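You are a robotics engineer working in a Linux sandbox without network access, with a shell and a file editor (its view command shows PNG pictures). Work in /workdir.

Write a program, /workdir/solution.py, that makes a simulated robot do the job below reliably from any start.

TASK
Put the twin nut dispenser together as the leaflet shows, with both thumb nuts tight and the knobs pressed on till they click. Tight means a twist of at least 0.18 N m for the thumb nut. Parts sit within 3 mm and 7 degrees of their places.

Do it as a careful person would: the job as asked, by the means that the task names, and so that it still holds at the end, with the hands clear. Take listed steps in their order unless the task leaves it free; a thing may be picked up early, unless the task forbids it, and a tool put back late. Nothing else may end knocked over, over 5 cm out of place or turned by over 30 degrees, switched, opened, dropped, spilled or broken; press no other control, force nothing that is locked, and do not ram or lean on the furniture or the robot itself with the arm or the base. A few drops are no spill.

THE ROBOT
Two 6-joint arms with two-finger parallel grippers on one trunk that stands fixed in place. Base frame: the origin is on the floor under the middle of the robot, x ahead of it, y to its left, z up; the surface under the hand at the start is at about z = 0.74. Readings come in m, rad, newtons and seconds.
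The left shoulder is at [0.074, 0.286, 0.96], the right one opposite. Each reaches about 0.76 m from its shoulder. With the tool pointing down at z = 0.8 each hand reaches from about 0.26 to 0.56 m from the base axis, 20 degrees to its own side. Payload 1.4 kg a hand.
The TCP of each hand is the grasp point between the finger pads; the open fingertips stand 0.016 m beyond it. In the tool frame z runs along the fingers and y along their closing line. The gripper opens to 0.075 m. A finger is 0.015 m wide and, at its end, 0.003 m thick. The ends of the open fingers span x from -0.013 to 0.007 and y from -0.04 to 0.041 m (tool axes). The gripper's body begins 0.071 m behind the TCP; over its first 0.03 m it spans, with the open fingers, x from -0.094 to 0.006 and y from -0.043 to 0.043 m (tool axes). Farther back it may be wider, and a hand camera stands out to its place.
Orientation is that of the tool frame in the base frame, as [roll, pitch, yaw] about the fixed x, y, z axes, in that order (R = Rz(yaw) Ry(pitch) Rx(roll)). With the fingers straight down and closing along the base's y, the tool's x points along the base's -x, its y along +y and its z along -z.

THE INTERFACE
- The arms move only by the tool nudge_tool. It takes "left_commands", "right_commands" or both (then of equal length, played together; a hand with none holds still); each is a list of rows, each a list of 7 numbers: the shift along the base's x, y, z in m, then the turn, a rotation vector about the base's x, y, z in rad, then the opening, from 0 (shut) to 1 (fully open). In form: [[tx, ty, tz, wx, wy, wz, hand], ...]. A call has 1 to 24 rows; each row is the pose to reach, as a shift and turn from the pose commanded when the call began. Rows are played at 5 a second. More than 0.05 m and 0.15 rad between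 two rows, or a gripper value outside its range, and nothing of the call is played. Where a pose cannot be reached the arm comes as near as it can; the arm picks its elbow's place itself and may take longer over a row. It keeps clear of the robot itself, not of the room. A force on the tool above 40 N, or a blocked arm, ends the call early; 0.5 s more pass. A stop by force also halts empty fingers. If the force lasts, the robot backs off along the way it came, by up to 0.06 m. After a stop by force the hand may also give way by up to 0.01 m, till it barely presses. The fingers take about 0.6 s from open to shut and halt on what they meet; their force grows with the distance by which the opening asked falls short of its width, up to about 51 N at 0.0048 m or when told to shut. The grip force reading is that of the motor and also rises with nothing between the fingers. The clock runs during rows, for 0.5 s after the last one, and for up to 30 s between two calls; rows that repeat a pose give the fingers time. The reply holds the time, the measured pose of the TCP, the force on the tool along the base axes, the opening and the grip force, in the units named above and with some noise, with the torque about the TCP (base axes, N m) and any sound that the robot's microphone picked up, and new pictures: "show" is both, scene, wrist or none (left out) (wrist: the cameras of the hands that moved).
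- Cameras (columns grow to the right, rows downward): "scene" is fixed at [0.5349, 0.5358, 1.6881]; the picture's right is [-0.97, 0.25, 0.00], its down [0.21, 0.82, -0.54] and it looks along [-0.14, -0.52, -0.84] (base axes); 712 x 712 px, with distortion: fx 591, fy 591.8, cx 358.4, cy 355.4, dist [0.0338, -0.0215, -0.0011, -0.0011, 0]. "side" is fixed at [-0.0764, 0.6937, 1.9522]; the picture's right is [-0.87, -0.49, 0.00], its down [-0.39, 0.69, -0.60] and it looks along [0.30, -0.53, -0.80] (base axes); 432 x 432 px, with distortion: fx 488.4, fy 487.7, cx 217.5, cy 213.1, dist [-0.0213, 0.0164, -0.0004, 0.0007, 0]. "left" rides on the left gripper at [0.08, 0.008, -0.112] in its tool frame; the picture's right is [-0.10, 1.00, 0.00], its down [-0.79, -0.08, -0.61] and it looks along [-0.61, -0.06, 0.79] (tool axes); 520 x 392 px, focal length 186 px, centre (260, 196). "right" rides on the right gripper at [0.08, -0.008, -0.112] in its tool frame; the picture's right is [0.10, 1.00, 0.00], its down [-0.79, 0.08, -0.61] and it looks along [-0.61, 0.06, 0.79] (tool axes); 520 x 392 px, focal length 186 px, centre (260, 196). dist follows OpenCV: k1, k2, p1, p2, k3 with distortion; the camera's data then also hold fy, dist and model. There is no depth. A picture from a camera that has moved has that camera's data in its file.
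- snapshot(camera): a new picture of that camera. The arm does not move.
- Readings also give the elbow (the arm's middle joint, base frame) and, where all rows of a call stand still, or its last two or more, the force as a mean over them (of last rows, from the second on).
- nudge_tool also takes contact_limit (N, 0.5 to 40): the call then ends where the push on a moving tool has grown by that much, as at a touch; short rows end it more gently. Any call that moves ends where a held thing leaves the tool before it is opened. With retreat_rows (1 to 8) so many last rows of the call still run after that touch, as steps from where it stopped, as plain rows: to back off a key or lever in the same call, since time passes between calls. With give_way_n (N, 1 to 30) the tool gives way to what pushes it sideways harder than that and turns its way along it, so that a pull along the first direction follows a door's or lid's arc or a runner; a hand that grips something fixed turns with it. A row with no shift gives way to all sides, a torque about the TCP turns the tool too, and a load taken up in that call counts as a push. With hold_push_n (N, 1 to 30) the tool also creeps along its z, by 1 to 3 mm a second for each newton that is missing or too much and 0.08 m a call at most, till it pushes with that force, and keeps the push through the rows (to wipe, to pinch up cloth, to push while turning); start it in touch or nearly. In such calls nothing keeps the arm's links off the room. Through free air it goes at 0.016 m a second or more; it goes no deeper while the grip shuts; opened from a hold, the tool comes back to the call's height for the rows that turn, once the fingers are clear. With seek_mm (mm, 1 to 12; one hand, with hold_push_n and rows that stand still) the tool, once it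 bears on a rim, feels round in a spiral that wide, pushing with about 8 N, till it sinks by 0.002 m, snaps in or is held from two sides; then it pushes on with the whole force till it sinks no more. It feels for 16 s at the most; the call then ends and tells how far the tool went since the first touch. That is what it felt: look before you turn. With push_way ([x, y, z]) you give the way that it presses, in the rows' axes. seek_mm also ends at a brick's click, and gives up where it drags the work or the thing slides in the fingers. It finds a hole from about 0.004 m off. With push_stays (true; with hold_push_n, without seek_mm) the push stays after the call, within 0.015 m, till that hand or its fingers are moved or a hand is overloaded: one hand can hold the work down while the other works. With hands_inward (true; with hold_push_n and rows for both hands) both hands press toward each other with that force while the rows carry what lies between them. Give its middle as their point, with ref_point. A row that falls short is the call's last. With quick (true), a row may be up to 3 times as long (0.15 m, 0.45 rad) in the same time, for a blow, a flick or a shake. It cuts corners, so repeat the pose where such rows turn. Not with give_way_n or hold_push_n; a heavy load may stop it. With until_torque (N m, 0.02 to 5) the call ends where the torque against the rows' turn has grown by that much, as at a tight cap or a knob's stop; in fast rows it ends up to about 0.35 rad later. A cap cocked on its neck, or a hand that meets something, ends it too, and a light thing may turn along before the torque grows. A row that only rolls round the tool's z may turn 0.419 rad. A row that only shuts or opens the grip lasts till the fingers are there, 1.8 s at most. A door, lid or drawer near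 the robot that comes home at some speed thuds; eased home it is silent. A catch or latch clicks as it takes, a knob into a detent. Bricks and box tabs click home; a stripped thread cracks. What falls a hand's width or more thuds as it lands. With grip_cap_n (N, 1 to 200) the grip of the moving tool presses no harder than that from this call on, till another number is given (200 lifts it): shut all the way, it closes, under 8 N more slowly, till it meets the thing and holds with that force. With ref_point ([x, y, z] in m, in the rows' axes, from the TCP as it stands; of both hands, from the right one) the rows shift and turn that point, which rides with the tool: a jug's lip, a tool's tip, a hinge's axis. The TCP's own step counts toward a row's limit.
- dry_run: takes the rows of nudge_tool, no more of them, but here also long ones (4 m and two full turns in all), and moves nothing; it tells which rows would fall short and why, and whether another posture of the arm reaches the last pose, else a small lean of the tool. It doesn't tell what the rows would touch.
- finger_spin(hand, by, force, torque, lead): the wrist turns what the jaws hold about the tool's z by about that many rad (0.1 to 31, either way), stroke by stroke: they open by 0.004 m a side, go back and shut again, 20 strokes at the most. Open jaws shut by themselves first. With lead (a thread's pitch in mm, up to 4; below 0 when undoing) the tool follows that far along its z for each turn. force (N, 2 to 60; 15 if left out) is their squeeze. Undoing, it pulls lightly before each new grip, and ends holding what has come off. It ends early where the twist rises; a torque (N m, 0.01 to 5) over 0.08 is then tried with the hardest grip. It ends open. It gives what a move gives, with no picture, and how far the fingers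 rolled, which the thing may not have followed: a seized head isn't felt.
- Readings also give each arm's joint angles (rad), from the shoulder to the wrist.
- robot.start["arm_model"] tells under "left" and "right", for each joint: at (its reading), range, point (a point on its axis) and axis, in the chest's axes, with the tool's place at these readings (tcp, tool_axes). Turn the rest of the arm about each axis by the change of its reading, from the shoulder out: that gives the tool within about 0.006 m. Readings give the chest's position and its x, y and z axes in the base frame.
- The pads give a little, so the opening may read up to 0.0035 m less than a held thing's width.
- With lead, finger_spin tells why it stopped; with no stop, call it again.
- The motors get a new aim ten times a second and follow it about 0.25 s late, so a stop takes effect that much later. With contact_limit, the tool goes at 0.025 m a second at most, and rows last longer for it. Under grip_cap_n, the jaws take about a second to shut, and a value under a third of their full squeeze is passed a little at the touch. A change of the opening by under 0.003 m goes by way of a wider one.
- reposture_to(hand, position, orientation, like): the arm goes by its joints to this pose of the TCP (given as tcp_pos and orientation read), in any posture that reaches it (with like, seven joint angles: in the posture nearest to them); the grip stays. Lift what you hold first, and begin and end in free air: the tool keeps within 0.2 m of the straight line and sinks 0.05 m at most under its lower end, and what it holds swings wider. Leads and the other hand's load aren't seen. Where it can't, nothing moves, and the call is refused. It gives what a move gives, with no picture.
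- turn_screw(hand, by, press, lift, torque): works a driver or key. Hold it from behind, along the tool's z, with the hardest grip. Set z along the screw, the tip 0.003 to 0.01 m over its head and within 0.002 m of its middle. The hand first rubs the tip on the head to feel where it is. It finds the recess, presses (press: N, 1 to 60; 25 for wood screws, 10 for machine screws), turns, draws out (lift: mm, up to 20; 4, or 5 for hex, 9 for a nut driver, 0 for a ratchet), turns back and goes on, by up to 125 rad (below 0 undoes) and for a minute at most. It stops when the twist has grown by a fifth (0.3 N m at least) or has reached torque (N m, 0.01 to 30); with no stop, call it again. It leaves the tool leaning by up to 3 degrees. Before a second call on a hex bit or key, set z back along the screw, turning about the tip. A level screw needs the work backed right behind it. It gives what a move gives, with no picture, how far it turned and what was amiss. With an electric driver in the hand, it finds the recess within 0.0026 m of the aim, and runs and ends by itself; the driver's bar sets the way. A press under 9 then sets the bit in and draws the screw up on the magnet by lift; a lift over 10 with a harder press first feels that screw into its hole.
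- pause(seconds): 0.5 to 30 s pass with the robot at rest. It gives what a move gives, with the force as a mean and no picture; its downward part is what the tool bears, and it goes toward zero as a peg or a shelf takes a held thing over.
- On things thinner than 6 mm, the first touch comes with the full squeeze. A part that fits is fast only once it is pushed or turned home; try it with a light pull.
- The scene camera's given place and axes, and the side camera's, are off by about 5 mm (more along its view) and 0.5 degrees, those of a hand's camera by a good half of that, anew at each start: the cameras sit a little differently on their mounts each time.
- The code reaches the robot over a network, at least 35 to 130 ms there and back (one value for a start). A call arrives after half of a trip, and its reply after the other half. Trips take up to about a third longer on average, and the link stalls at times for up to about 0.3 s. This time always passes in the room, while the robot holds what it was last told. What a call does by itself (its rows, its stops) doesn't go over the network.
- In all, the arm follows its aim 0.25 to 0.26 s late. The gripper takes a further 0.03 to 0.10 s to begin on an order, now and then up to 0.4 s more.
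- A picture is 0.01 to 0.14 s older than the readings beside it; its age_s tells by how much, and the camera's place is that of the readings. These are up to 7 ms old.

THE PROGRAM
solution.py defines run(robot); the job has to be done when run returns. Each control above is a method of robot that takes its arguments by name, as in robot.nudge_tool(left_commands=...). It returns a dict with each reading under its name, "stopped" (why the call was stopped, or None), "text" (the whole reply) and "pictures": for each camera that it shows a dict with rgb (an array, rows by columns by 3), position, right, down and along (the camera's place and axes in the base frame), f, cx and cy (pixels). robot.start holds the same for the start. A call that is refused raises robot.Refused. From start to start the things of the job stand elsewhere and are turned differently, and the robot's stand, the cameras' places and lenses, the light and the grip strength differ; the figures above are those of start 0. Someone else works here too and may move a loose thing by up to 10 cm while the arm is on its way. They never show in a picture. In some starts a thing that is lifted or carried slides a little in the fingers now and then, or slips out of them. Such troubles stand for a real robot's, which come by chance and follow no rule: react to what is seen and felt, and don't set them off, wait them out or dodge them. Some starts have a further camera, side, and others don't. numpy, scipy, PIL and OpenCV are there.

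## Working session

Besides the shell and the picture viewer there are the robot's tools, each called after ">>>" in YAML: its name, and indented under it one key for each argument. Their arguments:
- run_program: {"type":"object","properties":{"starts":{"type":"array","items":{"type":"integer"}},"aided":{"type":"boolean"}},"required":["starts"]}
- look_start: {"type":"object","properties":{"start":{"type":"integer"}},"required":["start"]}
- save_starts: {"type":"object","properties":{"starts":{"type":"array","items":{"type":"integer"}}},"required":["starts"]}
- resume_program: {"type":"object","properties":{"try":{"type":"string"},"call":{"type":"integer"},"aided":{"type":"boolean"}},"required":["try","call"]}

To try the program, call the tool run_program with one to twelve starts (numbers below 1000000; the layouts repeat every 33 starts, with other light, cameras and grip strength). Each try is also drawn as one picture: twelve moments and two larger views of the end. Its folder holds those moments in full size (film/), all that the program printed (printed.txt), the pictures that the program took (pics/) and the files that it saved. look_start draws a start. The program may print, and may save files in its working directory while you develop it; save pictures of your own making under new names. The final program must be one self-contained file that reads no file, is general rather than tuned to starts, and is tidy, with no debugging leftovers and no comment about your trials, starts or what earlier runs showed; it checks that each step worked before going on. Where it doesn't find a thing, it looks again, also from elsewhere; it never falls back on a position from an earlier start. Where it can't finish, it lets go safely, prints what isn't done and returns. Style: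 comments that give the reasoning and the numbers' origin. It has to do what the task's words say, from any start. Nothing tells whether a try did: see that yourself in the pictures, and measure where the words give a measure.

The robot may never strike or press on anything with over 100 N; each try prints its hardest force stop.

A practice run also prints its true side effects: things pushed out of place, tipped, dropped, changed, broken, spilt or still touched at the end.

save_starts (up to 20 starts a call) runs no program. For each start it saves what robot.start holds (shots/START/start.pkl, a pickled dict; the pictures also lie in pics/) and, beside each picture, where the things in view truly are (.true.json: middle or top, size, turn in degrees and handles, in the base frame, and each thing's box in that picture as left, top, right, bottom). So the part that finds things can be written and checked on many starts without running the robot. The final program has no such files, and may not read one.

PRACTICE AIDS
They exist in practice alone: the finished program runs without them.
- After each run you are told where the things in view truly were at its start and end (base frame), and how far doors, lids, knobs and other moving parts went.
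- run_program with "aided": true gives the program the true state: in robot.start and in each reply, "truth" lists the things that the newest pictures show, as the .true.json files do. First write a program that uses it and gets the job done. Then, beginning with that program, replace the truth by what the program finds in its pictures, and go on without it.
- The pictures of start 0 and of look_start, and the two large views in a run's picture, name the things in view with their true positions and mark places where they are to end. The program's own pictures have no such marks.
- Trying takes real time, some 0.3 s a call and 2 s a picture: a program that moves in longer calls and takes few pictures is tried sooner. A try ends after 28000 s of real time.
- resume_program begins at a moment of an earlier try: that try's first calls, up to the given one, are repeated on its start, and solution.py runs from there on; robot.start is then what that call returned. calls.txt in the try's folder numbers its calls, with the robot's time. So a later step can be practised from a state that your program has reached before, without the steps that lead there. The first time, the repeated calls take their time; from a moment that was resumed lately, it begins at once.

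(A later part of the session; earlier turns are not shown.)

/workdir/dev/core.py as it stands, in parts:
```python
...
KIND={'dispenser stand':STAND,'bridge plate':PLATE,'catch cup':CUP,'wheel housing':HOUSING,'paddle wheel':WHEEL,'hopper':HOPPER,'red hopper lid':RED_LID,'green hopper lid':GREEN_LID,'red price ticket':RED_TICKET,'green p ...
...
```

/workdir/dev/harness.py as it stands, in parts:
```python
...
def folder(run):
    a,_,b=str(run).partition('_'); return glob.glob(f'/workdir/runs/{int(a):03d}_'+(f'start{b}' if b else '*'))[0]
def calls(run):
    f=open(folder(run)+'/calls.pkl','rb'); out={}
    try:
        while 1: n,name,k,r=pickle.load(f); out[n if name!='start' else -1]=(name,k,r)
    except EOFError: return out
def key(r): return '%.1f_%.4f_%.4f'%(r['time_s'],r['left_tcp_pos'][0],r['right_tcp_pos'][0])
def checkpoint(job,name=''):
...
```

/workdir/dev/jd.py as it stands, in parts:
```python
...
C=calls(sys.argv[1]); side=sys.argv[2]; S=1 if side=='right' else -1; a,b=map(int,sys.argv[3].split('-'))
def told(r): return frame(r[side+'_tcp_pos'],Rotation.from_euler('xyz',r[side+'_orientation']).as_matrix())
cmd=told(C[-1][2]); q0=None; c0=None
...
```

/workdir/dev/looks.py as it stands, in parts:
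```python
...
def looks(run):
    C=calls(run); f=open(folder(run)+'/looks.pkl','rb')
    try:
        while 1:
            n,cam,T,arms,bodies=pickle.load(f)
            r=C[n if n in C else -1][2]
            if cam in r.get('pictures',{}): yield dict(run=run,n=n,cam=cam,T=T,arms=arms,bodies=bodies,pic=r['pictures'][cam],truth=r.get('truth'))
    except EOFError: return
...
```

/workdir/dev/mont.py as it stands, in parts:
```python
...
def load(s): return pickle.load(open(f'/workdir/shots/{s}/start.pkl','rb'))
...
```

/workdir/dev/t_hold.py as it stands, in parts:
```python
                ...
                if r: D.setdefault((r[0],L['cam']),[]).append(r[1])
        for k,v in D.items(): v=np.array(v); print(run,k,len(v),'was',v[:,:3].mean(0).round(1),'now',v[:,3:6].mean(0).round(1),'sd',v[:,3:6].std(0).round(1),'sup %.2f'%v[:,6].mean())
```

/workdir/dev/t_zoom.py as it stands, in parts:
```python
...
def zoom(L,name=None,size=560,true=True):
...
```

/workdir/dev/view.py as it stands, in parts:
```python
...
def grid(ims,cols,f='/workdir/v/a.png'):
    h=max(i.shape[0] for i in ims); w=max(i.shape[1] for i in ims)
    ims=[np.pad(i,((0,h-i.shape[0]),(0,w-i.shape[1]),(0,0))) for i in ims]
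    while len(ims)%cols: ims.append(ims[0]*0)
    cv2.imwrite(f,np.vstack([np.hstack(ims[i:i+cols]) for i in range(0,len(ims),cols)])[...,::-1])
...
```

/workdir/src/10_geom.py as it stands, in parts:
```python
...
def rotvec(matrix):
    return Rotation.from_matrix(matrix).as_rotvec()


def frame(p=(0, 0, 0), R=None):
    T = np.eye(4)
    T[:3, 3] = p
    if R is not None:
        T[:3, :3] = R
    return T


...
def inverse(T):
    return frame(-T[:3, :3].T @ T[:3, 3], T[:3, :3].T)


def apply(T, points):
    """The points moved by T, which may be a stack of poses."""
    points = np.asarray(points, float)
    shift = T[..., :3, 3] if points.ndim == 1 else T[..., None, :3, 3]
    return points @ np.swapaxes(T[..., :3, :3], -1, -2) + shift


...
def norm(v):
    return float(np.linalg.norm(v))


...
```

```bash
cd /workdir/dev && awk '/== thumb nut call 16/,/put down/' ../runs/026_start17/log.txt | cut -c1-150 | grep -v steer; cat t_zoom.py; awk '/== thumb nut/,/TROUBLE 129/' ../runs/026_start23/log.txt | cut -c1-150 | grep -v steer | head -40
```

```text
from refit import *
def zoom(L,name=None,size=560,true=True):
    v=View(picture(L)); v.T=L['T']; L['T0']=L['T']; w=v.wood_colour(); v.classify(w if w is not None else np.array([165,153,122])); v.blockers=[(m,v.T@T) for m,T in blockers(L)]
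    B=L['bodies']; i=min([i for i,b in enumerate(B) if (b[0].endswith(name) if name else b[2])],key=lambda i:norm(B[i][1][:3,3]-v.T[:3,3])); nm,pose=B[i][:2]; k=BY[nm]
    T=L['truth']; T=T['things'] if isinstance(T,dict) else T or []
    if true and T:
        ts=[t for t in T if t['name']=='dispenser stand']; t=min([t for t in T if KIND[t['name']] is k],key=lambda t:norm(t['centre']-apply(pose,k.middle)))
        p=apply([b[1] for b in B if b[0]=='stand'][0]@inverse(true_bodies(ts)[0][1]),t['centre']); pose=shifted(pose,p-apply(pose,k.middle))
    im,_,M=crop(L,nm,pose,size,.7,1.25)
    o=Outline(v,k.mesh,pose,[(BY[b[0]].mesh,b[1]) for j,b in enumerate(B) if j!=i],spacing=2); s,w=o.match(v,1.2)
    for p,n,a,b in zip(o.pixel,o.normal,s,w):
        P=tuple(np.round((M[:,:2]@p+M[:,2])*4).astype(int)); Q=tuple(np.round((M[:,:2]@(p+a*n)+M[:,2])*4).astype(int))
        cv2.circle(im,P,5,(255,0,255) if b>.4 else (255,0,0),-1,cv2.LINE_AA,2)
        if b>.4: cv2.line(im,P,Q,(0,255,0),1,cv2.LINE_AA,2)
    return im
if __name__=='__main__':
    ims=[]
    for a in sys.argv[1:]:
        run,n,*nm=a.split(':'); ims.append(zoom([L for L in looks(run) if L['n']>=int(n) and L['cam'] in('left','right')][0],*nm))
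    grid(ims,3)
== thumb nut call 73 t 139.3 cpu 25
  pick thumb nut right tilt 12 w 24.6 at [0.254 -0.356 0.748] trust 0.92
    74 look nut 1.00  
    80 look nut 1.00  
    width 23.7 in hand [2.1 0.1 1.7 0.1 0.7 0.0]
    81 look nut 1.00 stand 0.97 off [3.7 6.5 14.9 -0.1 -0.0 -0.4] 
    85 look nut 0.92 stand 0.88 off [-1.0 1.3 5.1 -0.4 1.9 -0.1] 
    92 look nut 1.00 stand 0.96 off [-0.4 1.8 10.9 -0.5 2.8 -2.7] 
    93 RUB from [-0.7 0.2 3.2 -1.5 2.9 -2.9]
    94 enter False [-0.4 0.7 3.0 -1.3 3.2 -3.0]
    95 look nut 1.00 stand 0.97 off [0.5 4.6 23.6 -2.4 3.2 -2.9] 
    97 look nut 0.91 stand 0.98 off [0.9 1.2 13.2 0.4 0.6 -0.1] 
    101 RUB from [0.0 -0.9 2.6 -0.9 1.7 -4.3]
    102 enter True [0.2 -1.1 2.4 -0.9 1.7 -4.3]
    103 look nut 1.00 stand 0.97 off [-1.6 -0.3 3.7 0.6 0.5 0.2] 
    103 RUB from [-1.6 -0.3 3.7 0.6 0.5 0.2]
    105 look nut 1.00 stand 0.93 off [-1.5 0.4 3.6 0.3 0.6 0.2] 
    106 look nut 0.93 stand 0.93 off [-1.5 3.3 16.9 0.7 1.1 -0.1] 
    108 look nut 0.97 stand 0.97 off [0.9 1.0 11.1 -0.2 0.1 -0.3] 
    112 RUB from [-0.2 0.4 2.8 -1.0 1.4 -5.3]
    113 enter False [-0.3 0.1 2.7 -1.1 1.3 -5.3]
    114 look nut 0.89 stand 0.94 off [-2.1 1.6 20.8 -1.2 1.9 -5.1] 
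    117 look nut 0.95 stand 0.95 off [1.2 0.5 11.0 -0.3 0.5 -2.1] 
    119 RUB from [0.7 -1.4 2.8 -1.4 0.9 -3.7]
    120 enter False [0.6 -1.5 2.6 -1.4 0.9 -3.7]
    121 look nut 0.93 stand 0.96 off [-0.0 -0.3 18.5 -1.1 1.3 -4.0] 
    123 look nut 0.94 stand 0.96 off [2.9 1.1 11.4 0.9 -0.3 -0.3] 
    126 enter True [0.4 -2.6 2.2 -0.7 1.1 -5.7]
    127 look nut 0.91 stand 0.93 off [-0.6 -2.5 3.3 0.0 0.5 -0.1] 
    129 look nut 0.09 off [0.0 0.0 -0.1 0.0 -0.0 0.1] 
  TROUBLE 129 the thumb nut is not in its seat
== thumb nut call 129 t 225.1 cpu 35
  pick thumb nut left tilt 24 w 24.6 at [0.584 0.223 0.748] trust 1.00
    152 look nut 1.00  e-t(abs) [4.7 0.2 -0.2]
    158 look nut 0.97  e-t [-2.6 -2.1 -0.1] tilt 1
    width 24.4 in hand [0.5 0.0 1.9 -0.1 0.1 0.1]
    159 look nut 1.00 stand 0.94 off [0.9 1.4 19.0 -0.8 -0.5 -0.4] e-t [-1.1 -1.5 1.0] tilt 1
    163 look nut 0.99 stand 0.99 off [-0.1 -0.4 7.7 -0.5 -0.4 0.6] e-t [-0.7 -0.8 0.6] tilt 1
    167 RUB from [-0.6 -0.4 6.7 -0.4 0.2 -0.9]
    168 enter False [-0.8 -2.4 4.2 -0.7 0.1 -0.9]
```

```bash
cd /workdir/dev && sed -n '/^== thumb nut call 1[0-9][0-9]/,/put down/p' ../runs/026_start17/log.txt | cut -c1-150 | grep -v steer | head -40; cat > zz.py <<'EOF'
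from t_zoom import *
ims=[]
for a in sys.argv[2:]:
    run,ns,*nm=a.split(':'); LL=looks(run)
    for n in ns.split(','):
        L=[L for L in LL if L['n']>=int(n) and L['cam'] in('left','right')][0]; im=zoom(L,*nm,size=420,true=False); cv2.putText(im,str(L['n']),(5,22),0,.7,(255,255,0),2); ims.append(im)
grid(ims,int(sys.argv[1]))
EOF
python3 zz.py 4 026_17:170,186,203,218 026_23:92,103,127,129:nut
```

```text
== thumb nut call 156 t 317.6 cpu 30
  pick thumb nut left tilt 36 w 24.6 at [0.641 0.210 0.748] trust 0.98
    158 look nut 1.00  e-t(abs) [-8.5 -1.9 -0.1]
    164 look nut 0.94  e-t [1.4 -0.5 0.6] tilt 0
    width 23.5 in hand [0.4 0.4 -1.7 0.1 2.2 -0.1]
    165 look nut 0.93 stand 0.98 off [-2.4 -2.0 21.5 -1.1 0.3 0.1] e-t [0.7 0.3 0.5] tilt 2
    167 look nut 1.00 stand 0.99 off [-1.3 -1.0 10.5 0.6 -0.2 0.2] e-t [1.3 1.1 0.4] tilt 3
    174 RUB from [0.6 0.7 5.7 0.6 -1.7 0.3]
    175 enter False [1.0 0.4 5.5 0.5 -1.6 0.3]
    176 look nut 0.91 stand 0.97 off [3.1 2.3 19.8 0.0 -1.7 -0.0] e-t [1.1 1.9 0.8] tilt 4
    180 look nut 0.94 stand 0.99 off [-1.1 1.6 13.7 0.4 -0.0 -0.6] e-t [1.0 2.5 0.6] tilt 4
    182 RUB from [-0.3 -1.4 5.5 -0.8 -0.7 0.1]
    183 enter False [0.1 -1.6 5.2 -0.8 -0.7 0.1]
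    184 look nut 1.00 stand 0.98 off [-0.2 -3.0 18.1 -1.2 -0.6 0.0] e-t [1.0 4.1 2.0] tilt 3
    188 look nut 0.94 stand 0.98 off [-1.5 3.8 13.2 0.9 -0.5 0.1] e-t [1.3 4.5 1.1] tilt 5
    190 RUB from [-1.1 0.5 5.8 -0.2 -0.3 -1.2]
    191 enter False [-0.8 0.3 5.7 -0.3 -0.3 -1.1]
    192 look nut 0.93 stand 0.99 off [-0.8 -2.0 16.8 -1.3 -0.1 -1.4] e-t [1.7 6.2 1.8] tilt 3
    196 look nut 0.91 stand 0.98 off [-2.0 1.7 12.5 0.5 -0.6 0.6] e-t [0.8 6.3 1.5] tilt 5
    198 RUB from [-0.7 0.2 6.6 -0.2 -0.4 -1.5]
    199 enter False [-0.7 -0.1 6.3 -0.3 -0.4 -1.6]
    200 look nut 0.93 stand 0.98 off [-0.3 -2.3 15.9 -1.8 -0.2 -1.8] e-t [1.9 7.7 2.8] tilt 3
    202 look nut 0.89 stand 0.97 off [-2.9 -1.1 13.4 0.2 0.2 0.1] e-t [0.7 8.8 2.4] tilt 5
    205 look nut 0.85 stand 0.95 off [0.0 -1.9 12.8 0.0 -1.2 0.2] e-t [2.4 8.8 1.7] tilt 5
    209 RUB from [0.3 -1.1 2.9 -0.2 -1.4 0.5]
    210 enter True [0.5 -1.1 2.4 -0.4 -1.6 0.4]
    211 look nut 0.90 stand 0.96 off [0.4 -0.7 4.2 0.6 0.2 -0.3] e-t [1.2 9.5 2.2] tilt 5
    211 RUB from [0.4 -0.7 4.2 0.6 0.2 -0.3]
    213 look nut 0.87 stand 0.94 off [0.1 0.3 4.5 0.9 -0.0 0.2] e-t [1.3 9.6 2.5] tilt 5
    214 look nut 0.87 stand 0.97 off [0.0 -2.5 15.9 -0.1 0.2 0.3] e-t [2.2 9.4 3.9] tilt 5
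    217 look nut 0.85 stand 0.92 off [1.4 2.4 10.5 0.5 -0.7 0.4] e-t [2.4 10.1 1.5] tilt 6
    221 RUB from [0.0 1.8 3.7 -0.1 0.8 -1.3]
    222 enter False [0.5 1.5 3.3 -0.2 0.8 -1.3]
    223 look nut 0.87 stand 0.96 off [-1.0 -0.9 17.1 -1.0 1.7 -1.4] e-t [1.9 11.5 4.1] tilt 5
  TROUBLE 223 the thumb nut does not go in
  put down [0.493 0.215 0.740]Traceback (most recent call last):
  File "/workdir/dev/zz.py", line 6, in <module>
    L=[L for L in LL if L['n']>=int(n) and L['cam'] in('left','right')][0]; im=zoom(L,*nm,size=420,true=False); cv2.putText(im,str(L['n']),(5,22),0,.7,(255,255,0),2); ims.append(im)
      ~~~~~~~~~~~~~~~~~~~~~~~~~~~~~~~~~~~~~~~~~~~~~~~~~~~~~~~~~~~~~~~~~^^^
IndexError: list index out of range
```

View /workdir/v/a.png

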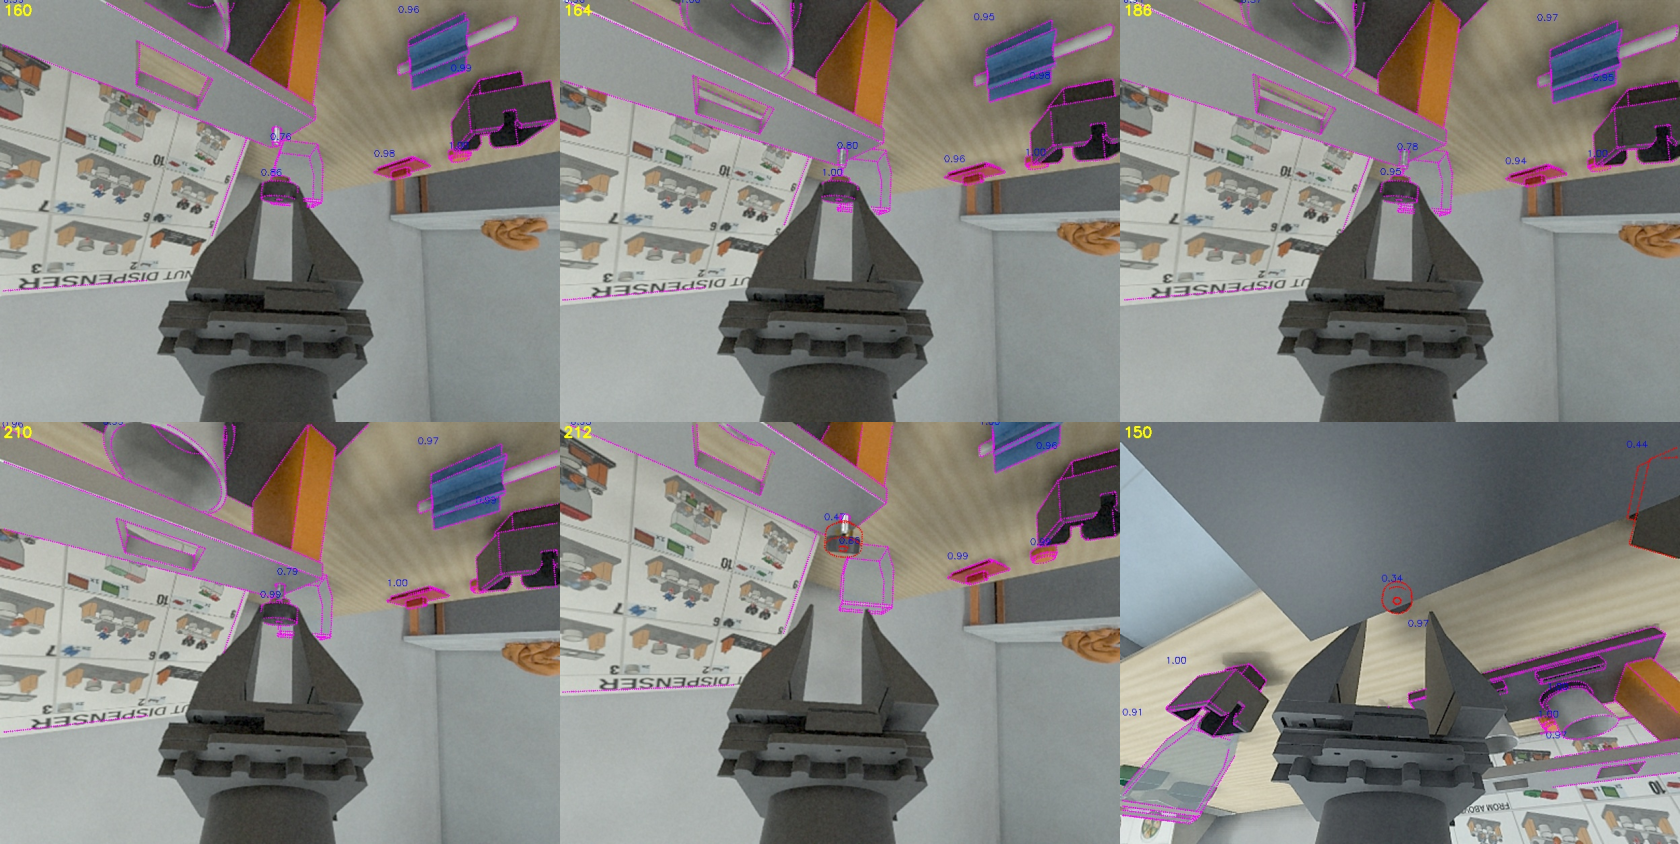

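```bash
cd /workdir/dev && sed -n 1,60p refit.py | cut -c1-220
```

```text
from looks import *
from types import SimpleNamespace as NS
P0=dict(stand=dict(w=270,y0=-68,y1=45,z0=4,c=1.5,pw=22,pd0=72,pd1=52,px=118,pz=88,ro=27.5,ri=23.7,rz=23,sw=60,sd=11,sz=26,swi=57,sdi=6.6,sy=-57,deck=16),
 plate=dict(l=262,d=54,h=10,sq=33.6,r=3.8),
 cup=dict(r0=22,z1=10,rm=22,r1=27,h=42,ri=25),
 nut=dict(rb=8,zb=4,r=12.5,ze=15.7,h=16,rh=3),
 housing=dict(s=30,sc=1.2,zs=23,w=58,d=48,h=63,zc=61,c=1.4,t=4,n=4.5,nz=45.6,n1=7.8,nz1=57),
 wheel=dict(r=4,y0=-45,y1=27,c=.8,l=18.5,R=20,t=1.1,hub=6),
 knob=dict(r=14.4,z1=14,rc=13.4,z2=17,rt=12.6,h=18),
 hopper=dict(w0=65,d0=55.3,z0=7.5,w=85.6,d=55.3,z1=38.6,zr=104,wr=86,dr=55.7,h=108,t=2.5),
 lid=dict(pw=76,pd=46,pc=1,z0=8,w=88,d=57,z1=11.5,hw=36,hd=14,h=28,hc=.8),
 ticket=dict(w=54,t=4,h=42,x0=2.5,x1=25,z0=18,z1=39))
def stand(p):
    yield stack(BLACK,[(p.w,p.y1-p.y0,p.z0),(p.w,p.y1-p.y0,p.deck-p.c),(p.w-2*p.c,p.y1-p.y0-2*p.c,p.deck)],0,(p.y0+p.y1)/2)
    for s in -1,1:
        yield stack(ORANGE,[(p.pw,p.pd0,p.deck),(p.pw,p.pd1,p.pz)],s*p.px)
        yield lathe(METAL,[(3,p.pz),(3,109),(2,110)],s*118,n=16)
        yield lathe(BLACK,[(p.ro,p.deck),(p.ro,p.rz),(p.ri,p.rz),(p.ri,p.deck)],s*48,tube=True)
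        yield stack(BLACK,[(p.sw,p.sd,p.deck),(p.sw,p.sd,p.sz),(p.swi,p.sdi,p.sz),(p.swi,p.sdi,p.deck)],s*48,p.sy,True)
def plate(p):
    for s in -1,1:
        yield loft(METAL,*[rectangle(85,p.d,z,s*42.5) for z in (0,p.h)],*[rectangle(p.sq,p.sq,z,s*48) for z in (p.h,0)],tube=True)
        yield loft(METAL,*[rectangle(p.l/2-85,p.d,z,s*(p.l/2+85)/2,n=16) for z in (0,p.h)],*[circle(p.r,z,s*118,n=16) for z in (p.h,0)],tube=True)
def cup(p): yield lathe(WHITE,[(p.r0,0),(p.rm,p.z1),(p.r1,p.h),(p.ri,p.h),(20,4)],n=32)
def nut(p):
    yield lathe(BLACK,[(p.r,p.zb),(p.r,p.ze),(p.rh,p.h),(p.rh,p.zb)],tube=True)
    yield lathe(WOOD,[(p.rb,0),(p.rb,p.zb)],n=16)
def housing(p):
    yield stack(BLACK,[(p.s-2*p.sc,p.s-2*p.sc,0),(p.s,p.s,2),(p.s,p.s,p.zs),(p.w,p.d,p.zs),(p.w,p.d,36)])
    yield block(VAGUE,-25,25,-20,20,36,37)
    X,Y=p.w/2,p.d/2
    wall=[(-X,p.zc),(-X+p.c,p.h),(-p.n1,p.h),(-p.n-.01-(p.n1-p.n)*.67,p.zc),(-p.n-.01,p.nz1),(-p.n,p.nz)]; wall+=[(-x,z) for x,z in wall[::-1]]
    for s in 0,180:
        T=turned(s*DEG*EZ)
        yield placed(loft(BLACK,*[np.array([(x,Y-p.t,36),(x,Y,36),(x,Y,min(z-.01,p.zc)),(x,Y-(p.c if z>p.zc+.1 else 0),z),(x,Y-p.t,z)]) for x,z in wall]),T)
        yield placed(loft(BLACK,rectangle(p.t,p.d-2*p.t,36,X-p.t/2),rectangle(p.t,p.d-2*p.t,p.zc,X-p.t/2),rectangle(p.t-p.c,p.d-2*p.t,p.h,X-p.t/2-p.c/2)),T)
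def wheel(p):
    S=[lathe(WHITE,[(p.r-p.c,p.y0),(p.r,p.y0+1.5),(p.r,-p.l)],n=16),lathe(WHITE,[(p.r,p.l),(p.r,p.y1)],n=16),lathe(BLUE,[(p.hub,-p.l),(p.hub,p.l)],n=16)]
    S+=[placed(block(BLUE,-p.R,p.R,-p.t,p.t,-p.l,p.l),turned(k*60*DEG*EZ)) for k in range(3)]
    return [placed(s,ALONG_Y) for s in S]
def knob(p): yield lathe(ORANGE,[(p.r,0),(p.r,p.z1),(p.rc,p.z1+.5),(p.rc,p.z2),(p.rt,p.h)])
def hopper(p):
    yield stack(CLEAR,[(p.w0,p.d0,0),(p.w0,p.d0,p.z0),(p.w,p.d,p.z1),(p.w,p.d,p.zr)])
    yield stack(WHITE,[(p.wr,p.dr,p.zr),(p.wr,p.dr,p.h),(p.wr-2*p.t,p.dr-2*p.t,p.h),(p.wr-2*p.t,p.dr-2*p.t,p.zr)],tube=True)
def lid(p,c): yield stack(c,[(p.pw-2*p.pc,p.pd-2*p.pc,0),(p.pw,p.pd,2),(p.pw,p.pd,p.z0),(p.w,p.d,p.z0),(p.w,p.d,p.z1),(p.hw,p.hd,p.z1),(p.hw,p.hd,p.h-1),(p.hw-2*p.hc,p.hd-2*p.hc,p.h)])
def ticket(p,c):
    yield block(c,-p.w/2,p.w/2,-p.t/2,p.t/2,0,p.h)
    yield block(YELLOW,p.x0,p.x1,-p.t/2-.05,0,p.z0,p.z1)
F={'stand':('stand',stand),'bridge plate':('plate',plate),'cup':('cup',cup),'thumb nut':('nut',nut),'housing':('housing',housing),'paddle wheel':('wheel',wheel),'knob':('knob',knob),'hopper':('hopper',hopper),
 'red lid':('lid',lambda p:lid(p,RED)),'green lid':('lid',lambda p:lid(p,GREEN)),'red ticket':('ticket',lambda p:ticket(p,RED)),'green ticket':('ticket',lambda p:ticket(p,GREEN))}
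KEYS=[(g,k) for g in P0 for k in P0[g]]; IX={k:i for i,k in enumerate(KEYS)}; X0=np.array([P0[g][k] for g,k in KEYS],float)
TIGHT={('stand','w'):.25,('stand','pz'):.3,('stand','deck'):.3,('plate','l'):.25,('plate','d'):.25,('plate','h'):.25,('cup','h'):.25,('cup','z1'):4,('nut','h'):.25,('housing','w'):.25,('housing','d'):.25,('housing','h'):
SD=np.array([TIGHT.get(k,1.5) for k in KEYS])
def build(x):
    M={}
    for name,(g,f) in F.items():
        d={k:x[IX[g,k]] for k in P0[g]}; m=Mesh(*f(NS(**d)))
        m.D={IX[g,k]:(np.vstack([s[0] for s in f(NS(**{**d,k:d[k]+.001}))])*MM-m.points)/.001 for k in d}; M[name]=m
    return M
def prepare(L):
```

```bash
cd /workdir/dev && cat looks.py | cut -c1-260; sed -n 60,120p refit.py | cut -c1-240
```

```text
from harness import *
BY={k.name:k for k in vars(core).values() if isinstance(k,Kind)}
def looks(run):
    C=calls(run); f=open(folder(run)+'/looks.pkl','rb')
    try:
        while 1:
            n,cam,T,arms,bodies=pickle.load(f)
            r=C[n if n in C else -1][2]
            if cam in r.get('pictures',{}): yield dict(run=run,n=n,cam=cam,T=T,arms=arms,bodies=bodies,pic=r['pictures'][cam],truth=r.get('truth'))
    except EOFError: return
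def picture(L): return {**L['pic'],'rgb':cv2.imdecode(L['pic']['rgb'],1)}
def crop(L,name,pose,size=330,gam=.6,pad=1.1):
    v=View(picture(L)); v.T=L['T']; k=BY[name]; P=v.project(apply(pose,k.mesh.points)); c=(P.min(0)+P.max(0))/2; h=(P.max(0)-P.min(0)).max()/2*pad+3; s=size/2/h
    M=np.array([[s,0,size/2-s*c[0]],[0,s,size/2-s*c[1]]]); im=cv2.warpAffine(v.rgb,M,(size,size),flags=cv2.INTER_CUBIC); im=(255*(im/255.)**gam).astype(np.uint8)
    cv2.putText(im,'%s:%d'%(L['run'],L['n']),(3,14),0,.5,(255,255,0),1); return im,v,M
if __name__=='__main__':
    name=sys.argv[1]; N=int(sys.argv[2]); c=[]
    for run in sys.argv[3:]:
        for L in looks(run):
            for nm,pose,slot,sup in L['bodies']:
                if nm==name and sup and sup>.45:
                    l=apply(inverse(L['T']),apply(pose,BY[nm].middle))
                    if l[2]>.03 and abs(l[0]/l[2])<.7 and abs(l[1]/l[2])<.6: c.append((norm(l),L,pose,apply(inverse(pose),L['T'][:3,3])))
    c.sort(key=lambda x:x[0]); out=[]
    for x in c:
        if all(norm(x[3]-y[3])>.035 for y in out) and len(out)<N: out.append(x)
    grid([crop(L,name,pose,420)[0] for d,L,pose,_ in out],4)
def prepare(L):
    T=L['truth']; T=T['things'] if isinstance(T,dict) else T or []
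    B=[]
    for nm,pose,slot,sup in L['bodies']:
        k=BY[nm]; c=[t for t in T if KIND[t['name']] is k and norm(t['centre']-apply(pose,k.middle))<.007]
        l=apply(inverse(L['T']),apply(pose,k.middle))
        if c and l[2]>0: B.append(NS(name=nm,pose=pose.copy(),t=c[0],use=norm(l)<.35+k.radius and sup is not None and sup>.3))
    L['B']=B; return any(b.use for b in B) and L['cam'] in('left','right')
def blockers(L):
    out=[]
    for name,q,width,err in L['arms']:
        a=Arm.__new__(Arm); a.side=1 if name=='right' else -1; a.foot=np.array([.06,-.3*a.side,.96]); a.q,a.width,a.errors,a.parent=q,width,err,None
        out+=[(m,inverse(L['T0'])@T) for m,T in a.shapes(name==L['cam'])]
    return out
def one(L,M,its=(1.5,1.0)):
    v=View(picture(L)); v.T=L['T']; L.setdefault('T0',L['T']); w=v.wood_colour(); v.classify(w if w is not None else np.array([165,153,122]))
    v.blockers=[(m,v.T@T) for m,T in blockers(L)]; B=L['B']; O={}
    for i,b in enumerate(B):
        if not b.use: continue
        m=M[b.name]; o=Outline(v,m,b.pose,[(M[c.name],c.pose) for c in B if c is not b])
        if o.length.sum()<40: continue
        a,e=m.points[m.edges[:,0]],m.points[m.edges[:,1]]; d=e-a; t=np.clip(((o.own[:,None]-a)*d).sum(2)/(d*d).sum(1),0,1)
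        k=np.linalg.norm(a+t[...,None]*d-o.own[:,None],axis=2).argmin(1); t=t[np.arange(len(k)),k][:,None]
        O[i]=o,{p:D[m.edges[k,0]]*(1-t)+D[m.edges[k,1]]*t for p,D in m.D.items()}
    if not O: return None
    n=6+7*len(O); NP=len(KEYS); res=[]
    for sg in its:
        H=np.zeros((n+NP,n+NP)); g=np.zeros(n+NP); H[:6,:6]=np.diag(1/spread(10,2)**2); res=[]
        for s,(i,(o,D)) in enumerate(O.items()):
            b=B[i]; k=BY[b.name]; o.update(v,b.pose); mid=apply(b.pose,k.middle); r,w=o.match(v,sg); s=6+7*s
            J=np.zeros((len(r),n+NP)); G=o.gradient(v,mid); J[:,:6]=-o.gradient(v,v.T[:3,3]); J[:,s:s+6]=G; J[:,s+6]=o.outward
            for p,d in D.items(): J[:,n+p]=(G[:,:3]*(d@b.pose[:3,:3].T)).sum(1)
            w=w*o.length/2/(1+(r/.7)**2)*min(1,300/o.length.sum())*2; H+=J.T@(J*w[:,None]); g+=J.T@(w*r); res.append((b.name,np.sqrt(np.average(r*r,weights=w+1e-9))))
            flat=b.t['tilt']==0 or (k is WHEEL and b.t['tilt']==90); table=flat and abs(mid[2]-k.middle[2]-k.rest-TABLE)<.003
            e=np.r_[b.t['centre']-mid,np.cross(b.pose[:3,2],EZ)[:2]*flat*(k is not WHEEL or table),0]
            if table: e[2]=TABLE+k.rest+k.middle[2]-mid[2]
            if flat and k.period: e[5]=wrap(b.t['yaw']*DEG-yaw_of(b.pose),np.pi)
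            sd=spread((.4,.4,.15 if table else .4),(.1,.1,.4) if table else (.6,.6,.4) if flat and k is not WHEEL else 5)
            H[s:s+6,s:s+6]+=np.diag(1/sd**2); g[s:s+6]+=e/sd**2; H[s+6,s+6]+=1/.25**2
        d=np.linalg.solve(H[:n,:n],g[:n]); v.T=L['T']=nudged(v.T,d[:6])
        for s,i in enumerate(O):
            b=B[i]; m=frame(BY[b.name].middle); b.pose=nudged(b.pose@m,d[6+7*s:12+7*s])@inverse(m)
    K=np.linalg.solve(H[:n,:n],H[:n,n:]).T
    return H[n:,n:]-K@H[:n,n:],g[n:]-K@g[:n],res
if __name__=='__main__':
    Ls=[L for run in sys.argv[2:] for L in looks(run) if prepare(L)]; print(len(Ls))
    x=X0.copy()
    for it in range(int(sys.argv[1])):
        M=build(x); H=np.diag(1/SD**2); g=(X0-x)/SD**2; R={}
        for L in Ls:
            r=one(L,M)
            if r:
                H=H+r[0]*.3; g=g+r[1]*.3
                for nm,e in r[2]: R.setdefault(nm,[]).append(e)
        x=x+np.linalg.solve(H,g)*1.2; print({k:(len(v),round(float(np.mean(v)),2)) for k,v in R.items()},flush=True)
    sd=np.sqrt(np.diag(np.linalg.inv(H)))
    for g_ in P0: print(g_,' '.join('%s=%.1f(%s%.1f)'%(k,x[IX[g_,k]],'' ,sd[IX[g_,k]]) for k in P0[g_]))
    pickle.dump(x,open('/tmp/refit.pkl','wb'))
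```

```bash
cd /workdir/dev && sed -i 's/LL=looks(run)/LL=list(looks(run))/' zz.py && python3 zz.py 4 026_17:167,184,202,217 026_23:92,103,127,129:nut
```

```text
(no output)
```

View /workdir/v/a.png

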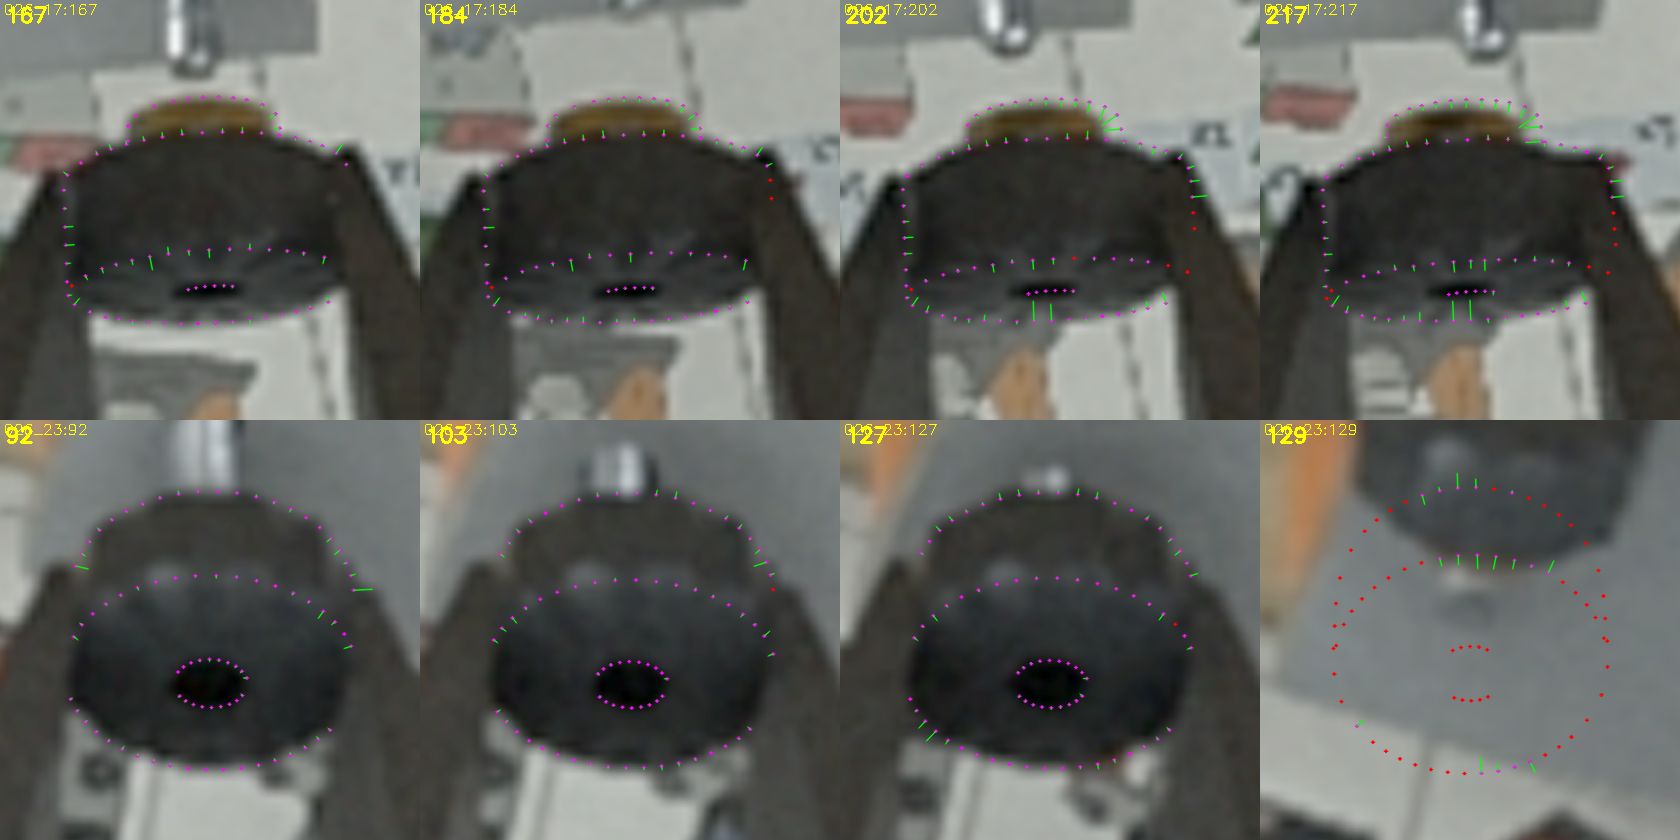

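```bash
cd /workdir/dev && cat > slides.py <<'EOF'
from harness import *
BY={k.name:k for k in vars(core).values() if isinstance(k,Kind)}
def recs(run):
    f=open(folder(run)+'/looks.pkl','rb')
    try:
        while 1: yield pickle.load(f)
    except EOFError: return
for d in sorted(glob.glob('/workdir/runs/02[0-46]_*')):
    run=d.split('/')[-1].replace('start',''); C=calls(run); prev=None; k=0
    if not os.path.exists(d+'/looks.pkl'): continue
    for n,cam,T,arms,B in recs(run):
        H=[b for b in B if b[2]]
        if not H or cam not in('left','right'):
            if not H: prev=None; k=0
            continue
        nm,pose=H[0][:2]; loc=inverse(T)@pose@frame(BY[nm].middle); r=C[n][2]
        tr=r.get('truth'); tr=(tr['things'] if isinstance(tr,dict) else tr) or []
        t=[t for t in tr if KIND.get(t['name']) is BY[nm] and norm(t['centre']-apply(pose,BY[nm].middle))<.03]
        told=frame(r[cam+'_tcp_pos'],Rotation.from_euler('xyz',r[cam+'_orientation']).as_matrix()) if cam+'_tcp_pos' in r else None
        if prev is not None:
            dl=loc[:3,3]-prev[0][:3,3]; los=loc[:3,3]/norm(loc[:3,3]); perp=dl-los*(dl@los); rv=rotvec(loc[:3,:3]@prev[0][:3,:3].T)
            if BY[nm].period==0: ax=loc[:3,2]; rv-=ax*(rv@ax)
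            if norm(perp)>.0016 or norm(rv)>4*DEG: print(run,n,nm,'k',k,'world d',(T[:3,:3]@dl*1e3).round(1),'los %.1f perp %.1f'%(dl@los*1e3,norm(perp)*1e3),'rot(cam)',(rv/DEG).round(1),'tilt',prev[1],t[0]['tilt'] if t else None,'sup %.2f'%(H[0][3] or 0))
        prev=loc,t[0]['tilt'] if t else None; k+=1
EOF
python3 slides.py | cut -c1-170 | head -80
```

```text
Traceback (most recent call last):
  File "/workdir/dev/slides.py", line 16, in <module>
    nm,pose=H[0][:2]; loc=inverse(T)@pose@frame(BY[nm].middle); r=C[n][2]
                                                                  ~^^^
KeyError: 0
```

```bash
cd /workdir/dev && sed -i 's#02\[0-46\]#02[46]#' slides.py && python3 slides.py | cut -c1-170 | head -80
```

```text
024_0 44 bridge plate k 1 world d [ 1.4  0.1 -2.6] los 2.6 perp 1.2 rot(cam) [8.  0.7 0.9] tilt 2 0 sup 0.84
024_0 55 bridge plate k 4 world d [-4.  -0.1 -2.5] los -2.4 perp 4.0 rot(cam) [ 0.9  0.2 -0.4] tilt 10 0 sup 0.98
024_0 458 green lid k 1 world d [-0.4  0.1 -2.7] los 0.8 perp 2.6 rot(cam) [1.2 0.3 0.2] tilt 0 1 sup 0.73
024_1 628 hopper k 1 world d [ 0.4  2.9 -5. ] los 4.3 perp 3.9 rot(cam) [-0.4  0.9  0.1] tilt 2 2 sup 0.25
024_1 631 hopper k 2 world d [-0.2  2.2 11.2] los -0.2 perp 11.4 rot(cam) [-8.   0.9 -0.8] tilt 2 0 sup 0.35
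024_1 645 hopper k 4 world d [ 1.3 -8.7 -5.6] los -5.6 perp 8.8 rot(cam) [ 9.  -6.6  0.5] tilt 6 6 sup 0.63
024_1 663 hopper k 7 world d [ 1.5 -0.1  1.9] los -0.3 perp 2.4 rot(cam) [-3.  -2.7 -0.4] tilt 0 1 sup 0.66
024_9 454 green ticket k 3 world d [-1.4 -0.2  0. ] los -1.4 perp 0.4 rot(cam) [4.9 0.4 0.1] tilt 1 3 sup 0.88
024_9 474 red ticket k 3 world d [-1.3 -0.1  0. ] los -1.3 perp 0.3 rot(cam) [4.7 0.4 0.3] tilt 1 1 sup 0.64
026_17 785 red ticket k 9 world d [ 0.3 -0.1  0.5] los 0.1 perp 0.6 rot(cam) [-4.1 -1.  -0.1] tilt 3 4 sup 0.91
026_17 794 red ticket k 11 world d [ 0.   0.  -0.5] los 0.2 perp 0.5 rot(cam) [4.7 1.2 0.3] tilt 1 1 sup 0.87
026_17 795 red ticket k 12 world d [0.3 0.1 0.5] los 0.1 perp 0.5 rot(cam) [-5.4 -0.7 -0.6] tilt 1 2 sup 0.93
026_20 702 knob k 1 world d [ 1.3 -0.  -0.1] los 0.4 perp 1.3 rot(cam) [4.7 0.3 0.1] tilt None None sup 0.92
026_24 447 hopper k 1 world d [-2.4 -0.7 -1.4] los -1.0 perp 2.6 rot(cam) [ 1.8  0.3 -0.5] tilt 1 1 sup 0.00
026_24 468 hopper k 5 world d [-1.  -0.2 -2.9] los 0.9 perp 2.9 rot(cam) [ 2.6  0.3 -0.2] tilt 2 1 sup 0.00
026_24 476 hopper k 1 world d [-0.9  0.3 -2.5] los 0.6 perp 2.6 rot(cam) [ 0.8 -0.2  0.3] tilt 2 1 sup 0.00
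026_24 543 red ticket k 3 world d [-1.1 -0.1 -0.1] los -1.0 perp 0.5 rot(cam) [ 4.5  0.6 -0.2] tilt 2 0 sup 0.87
026_4 27 cup k 1 world d [-1.3 -0.7 -1.4] los -0.6 perp 2.0 rot(cam) [-0.4  0.3  1.2] tilt 1 2 sup 0.86
026_5 263 housing k 1 world d [-0.2  0.1 -5.3] los 3.3 perp 4.2 rot(cam) [-0.7  0.4  0. ] tilt 1 0 sup 0.85
```

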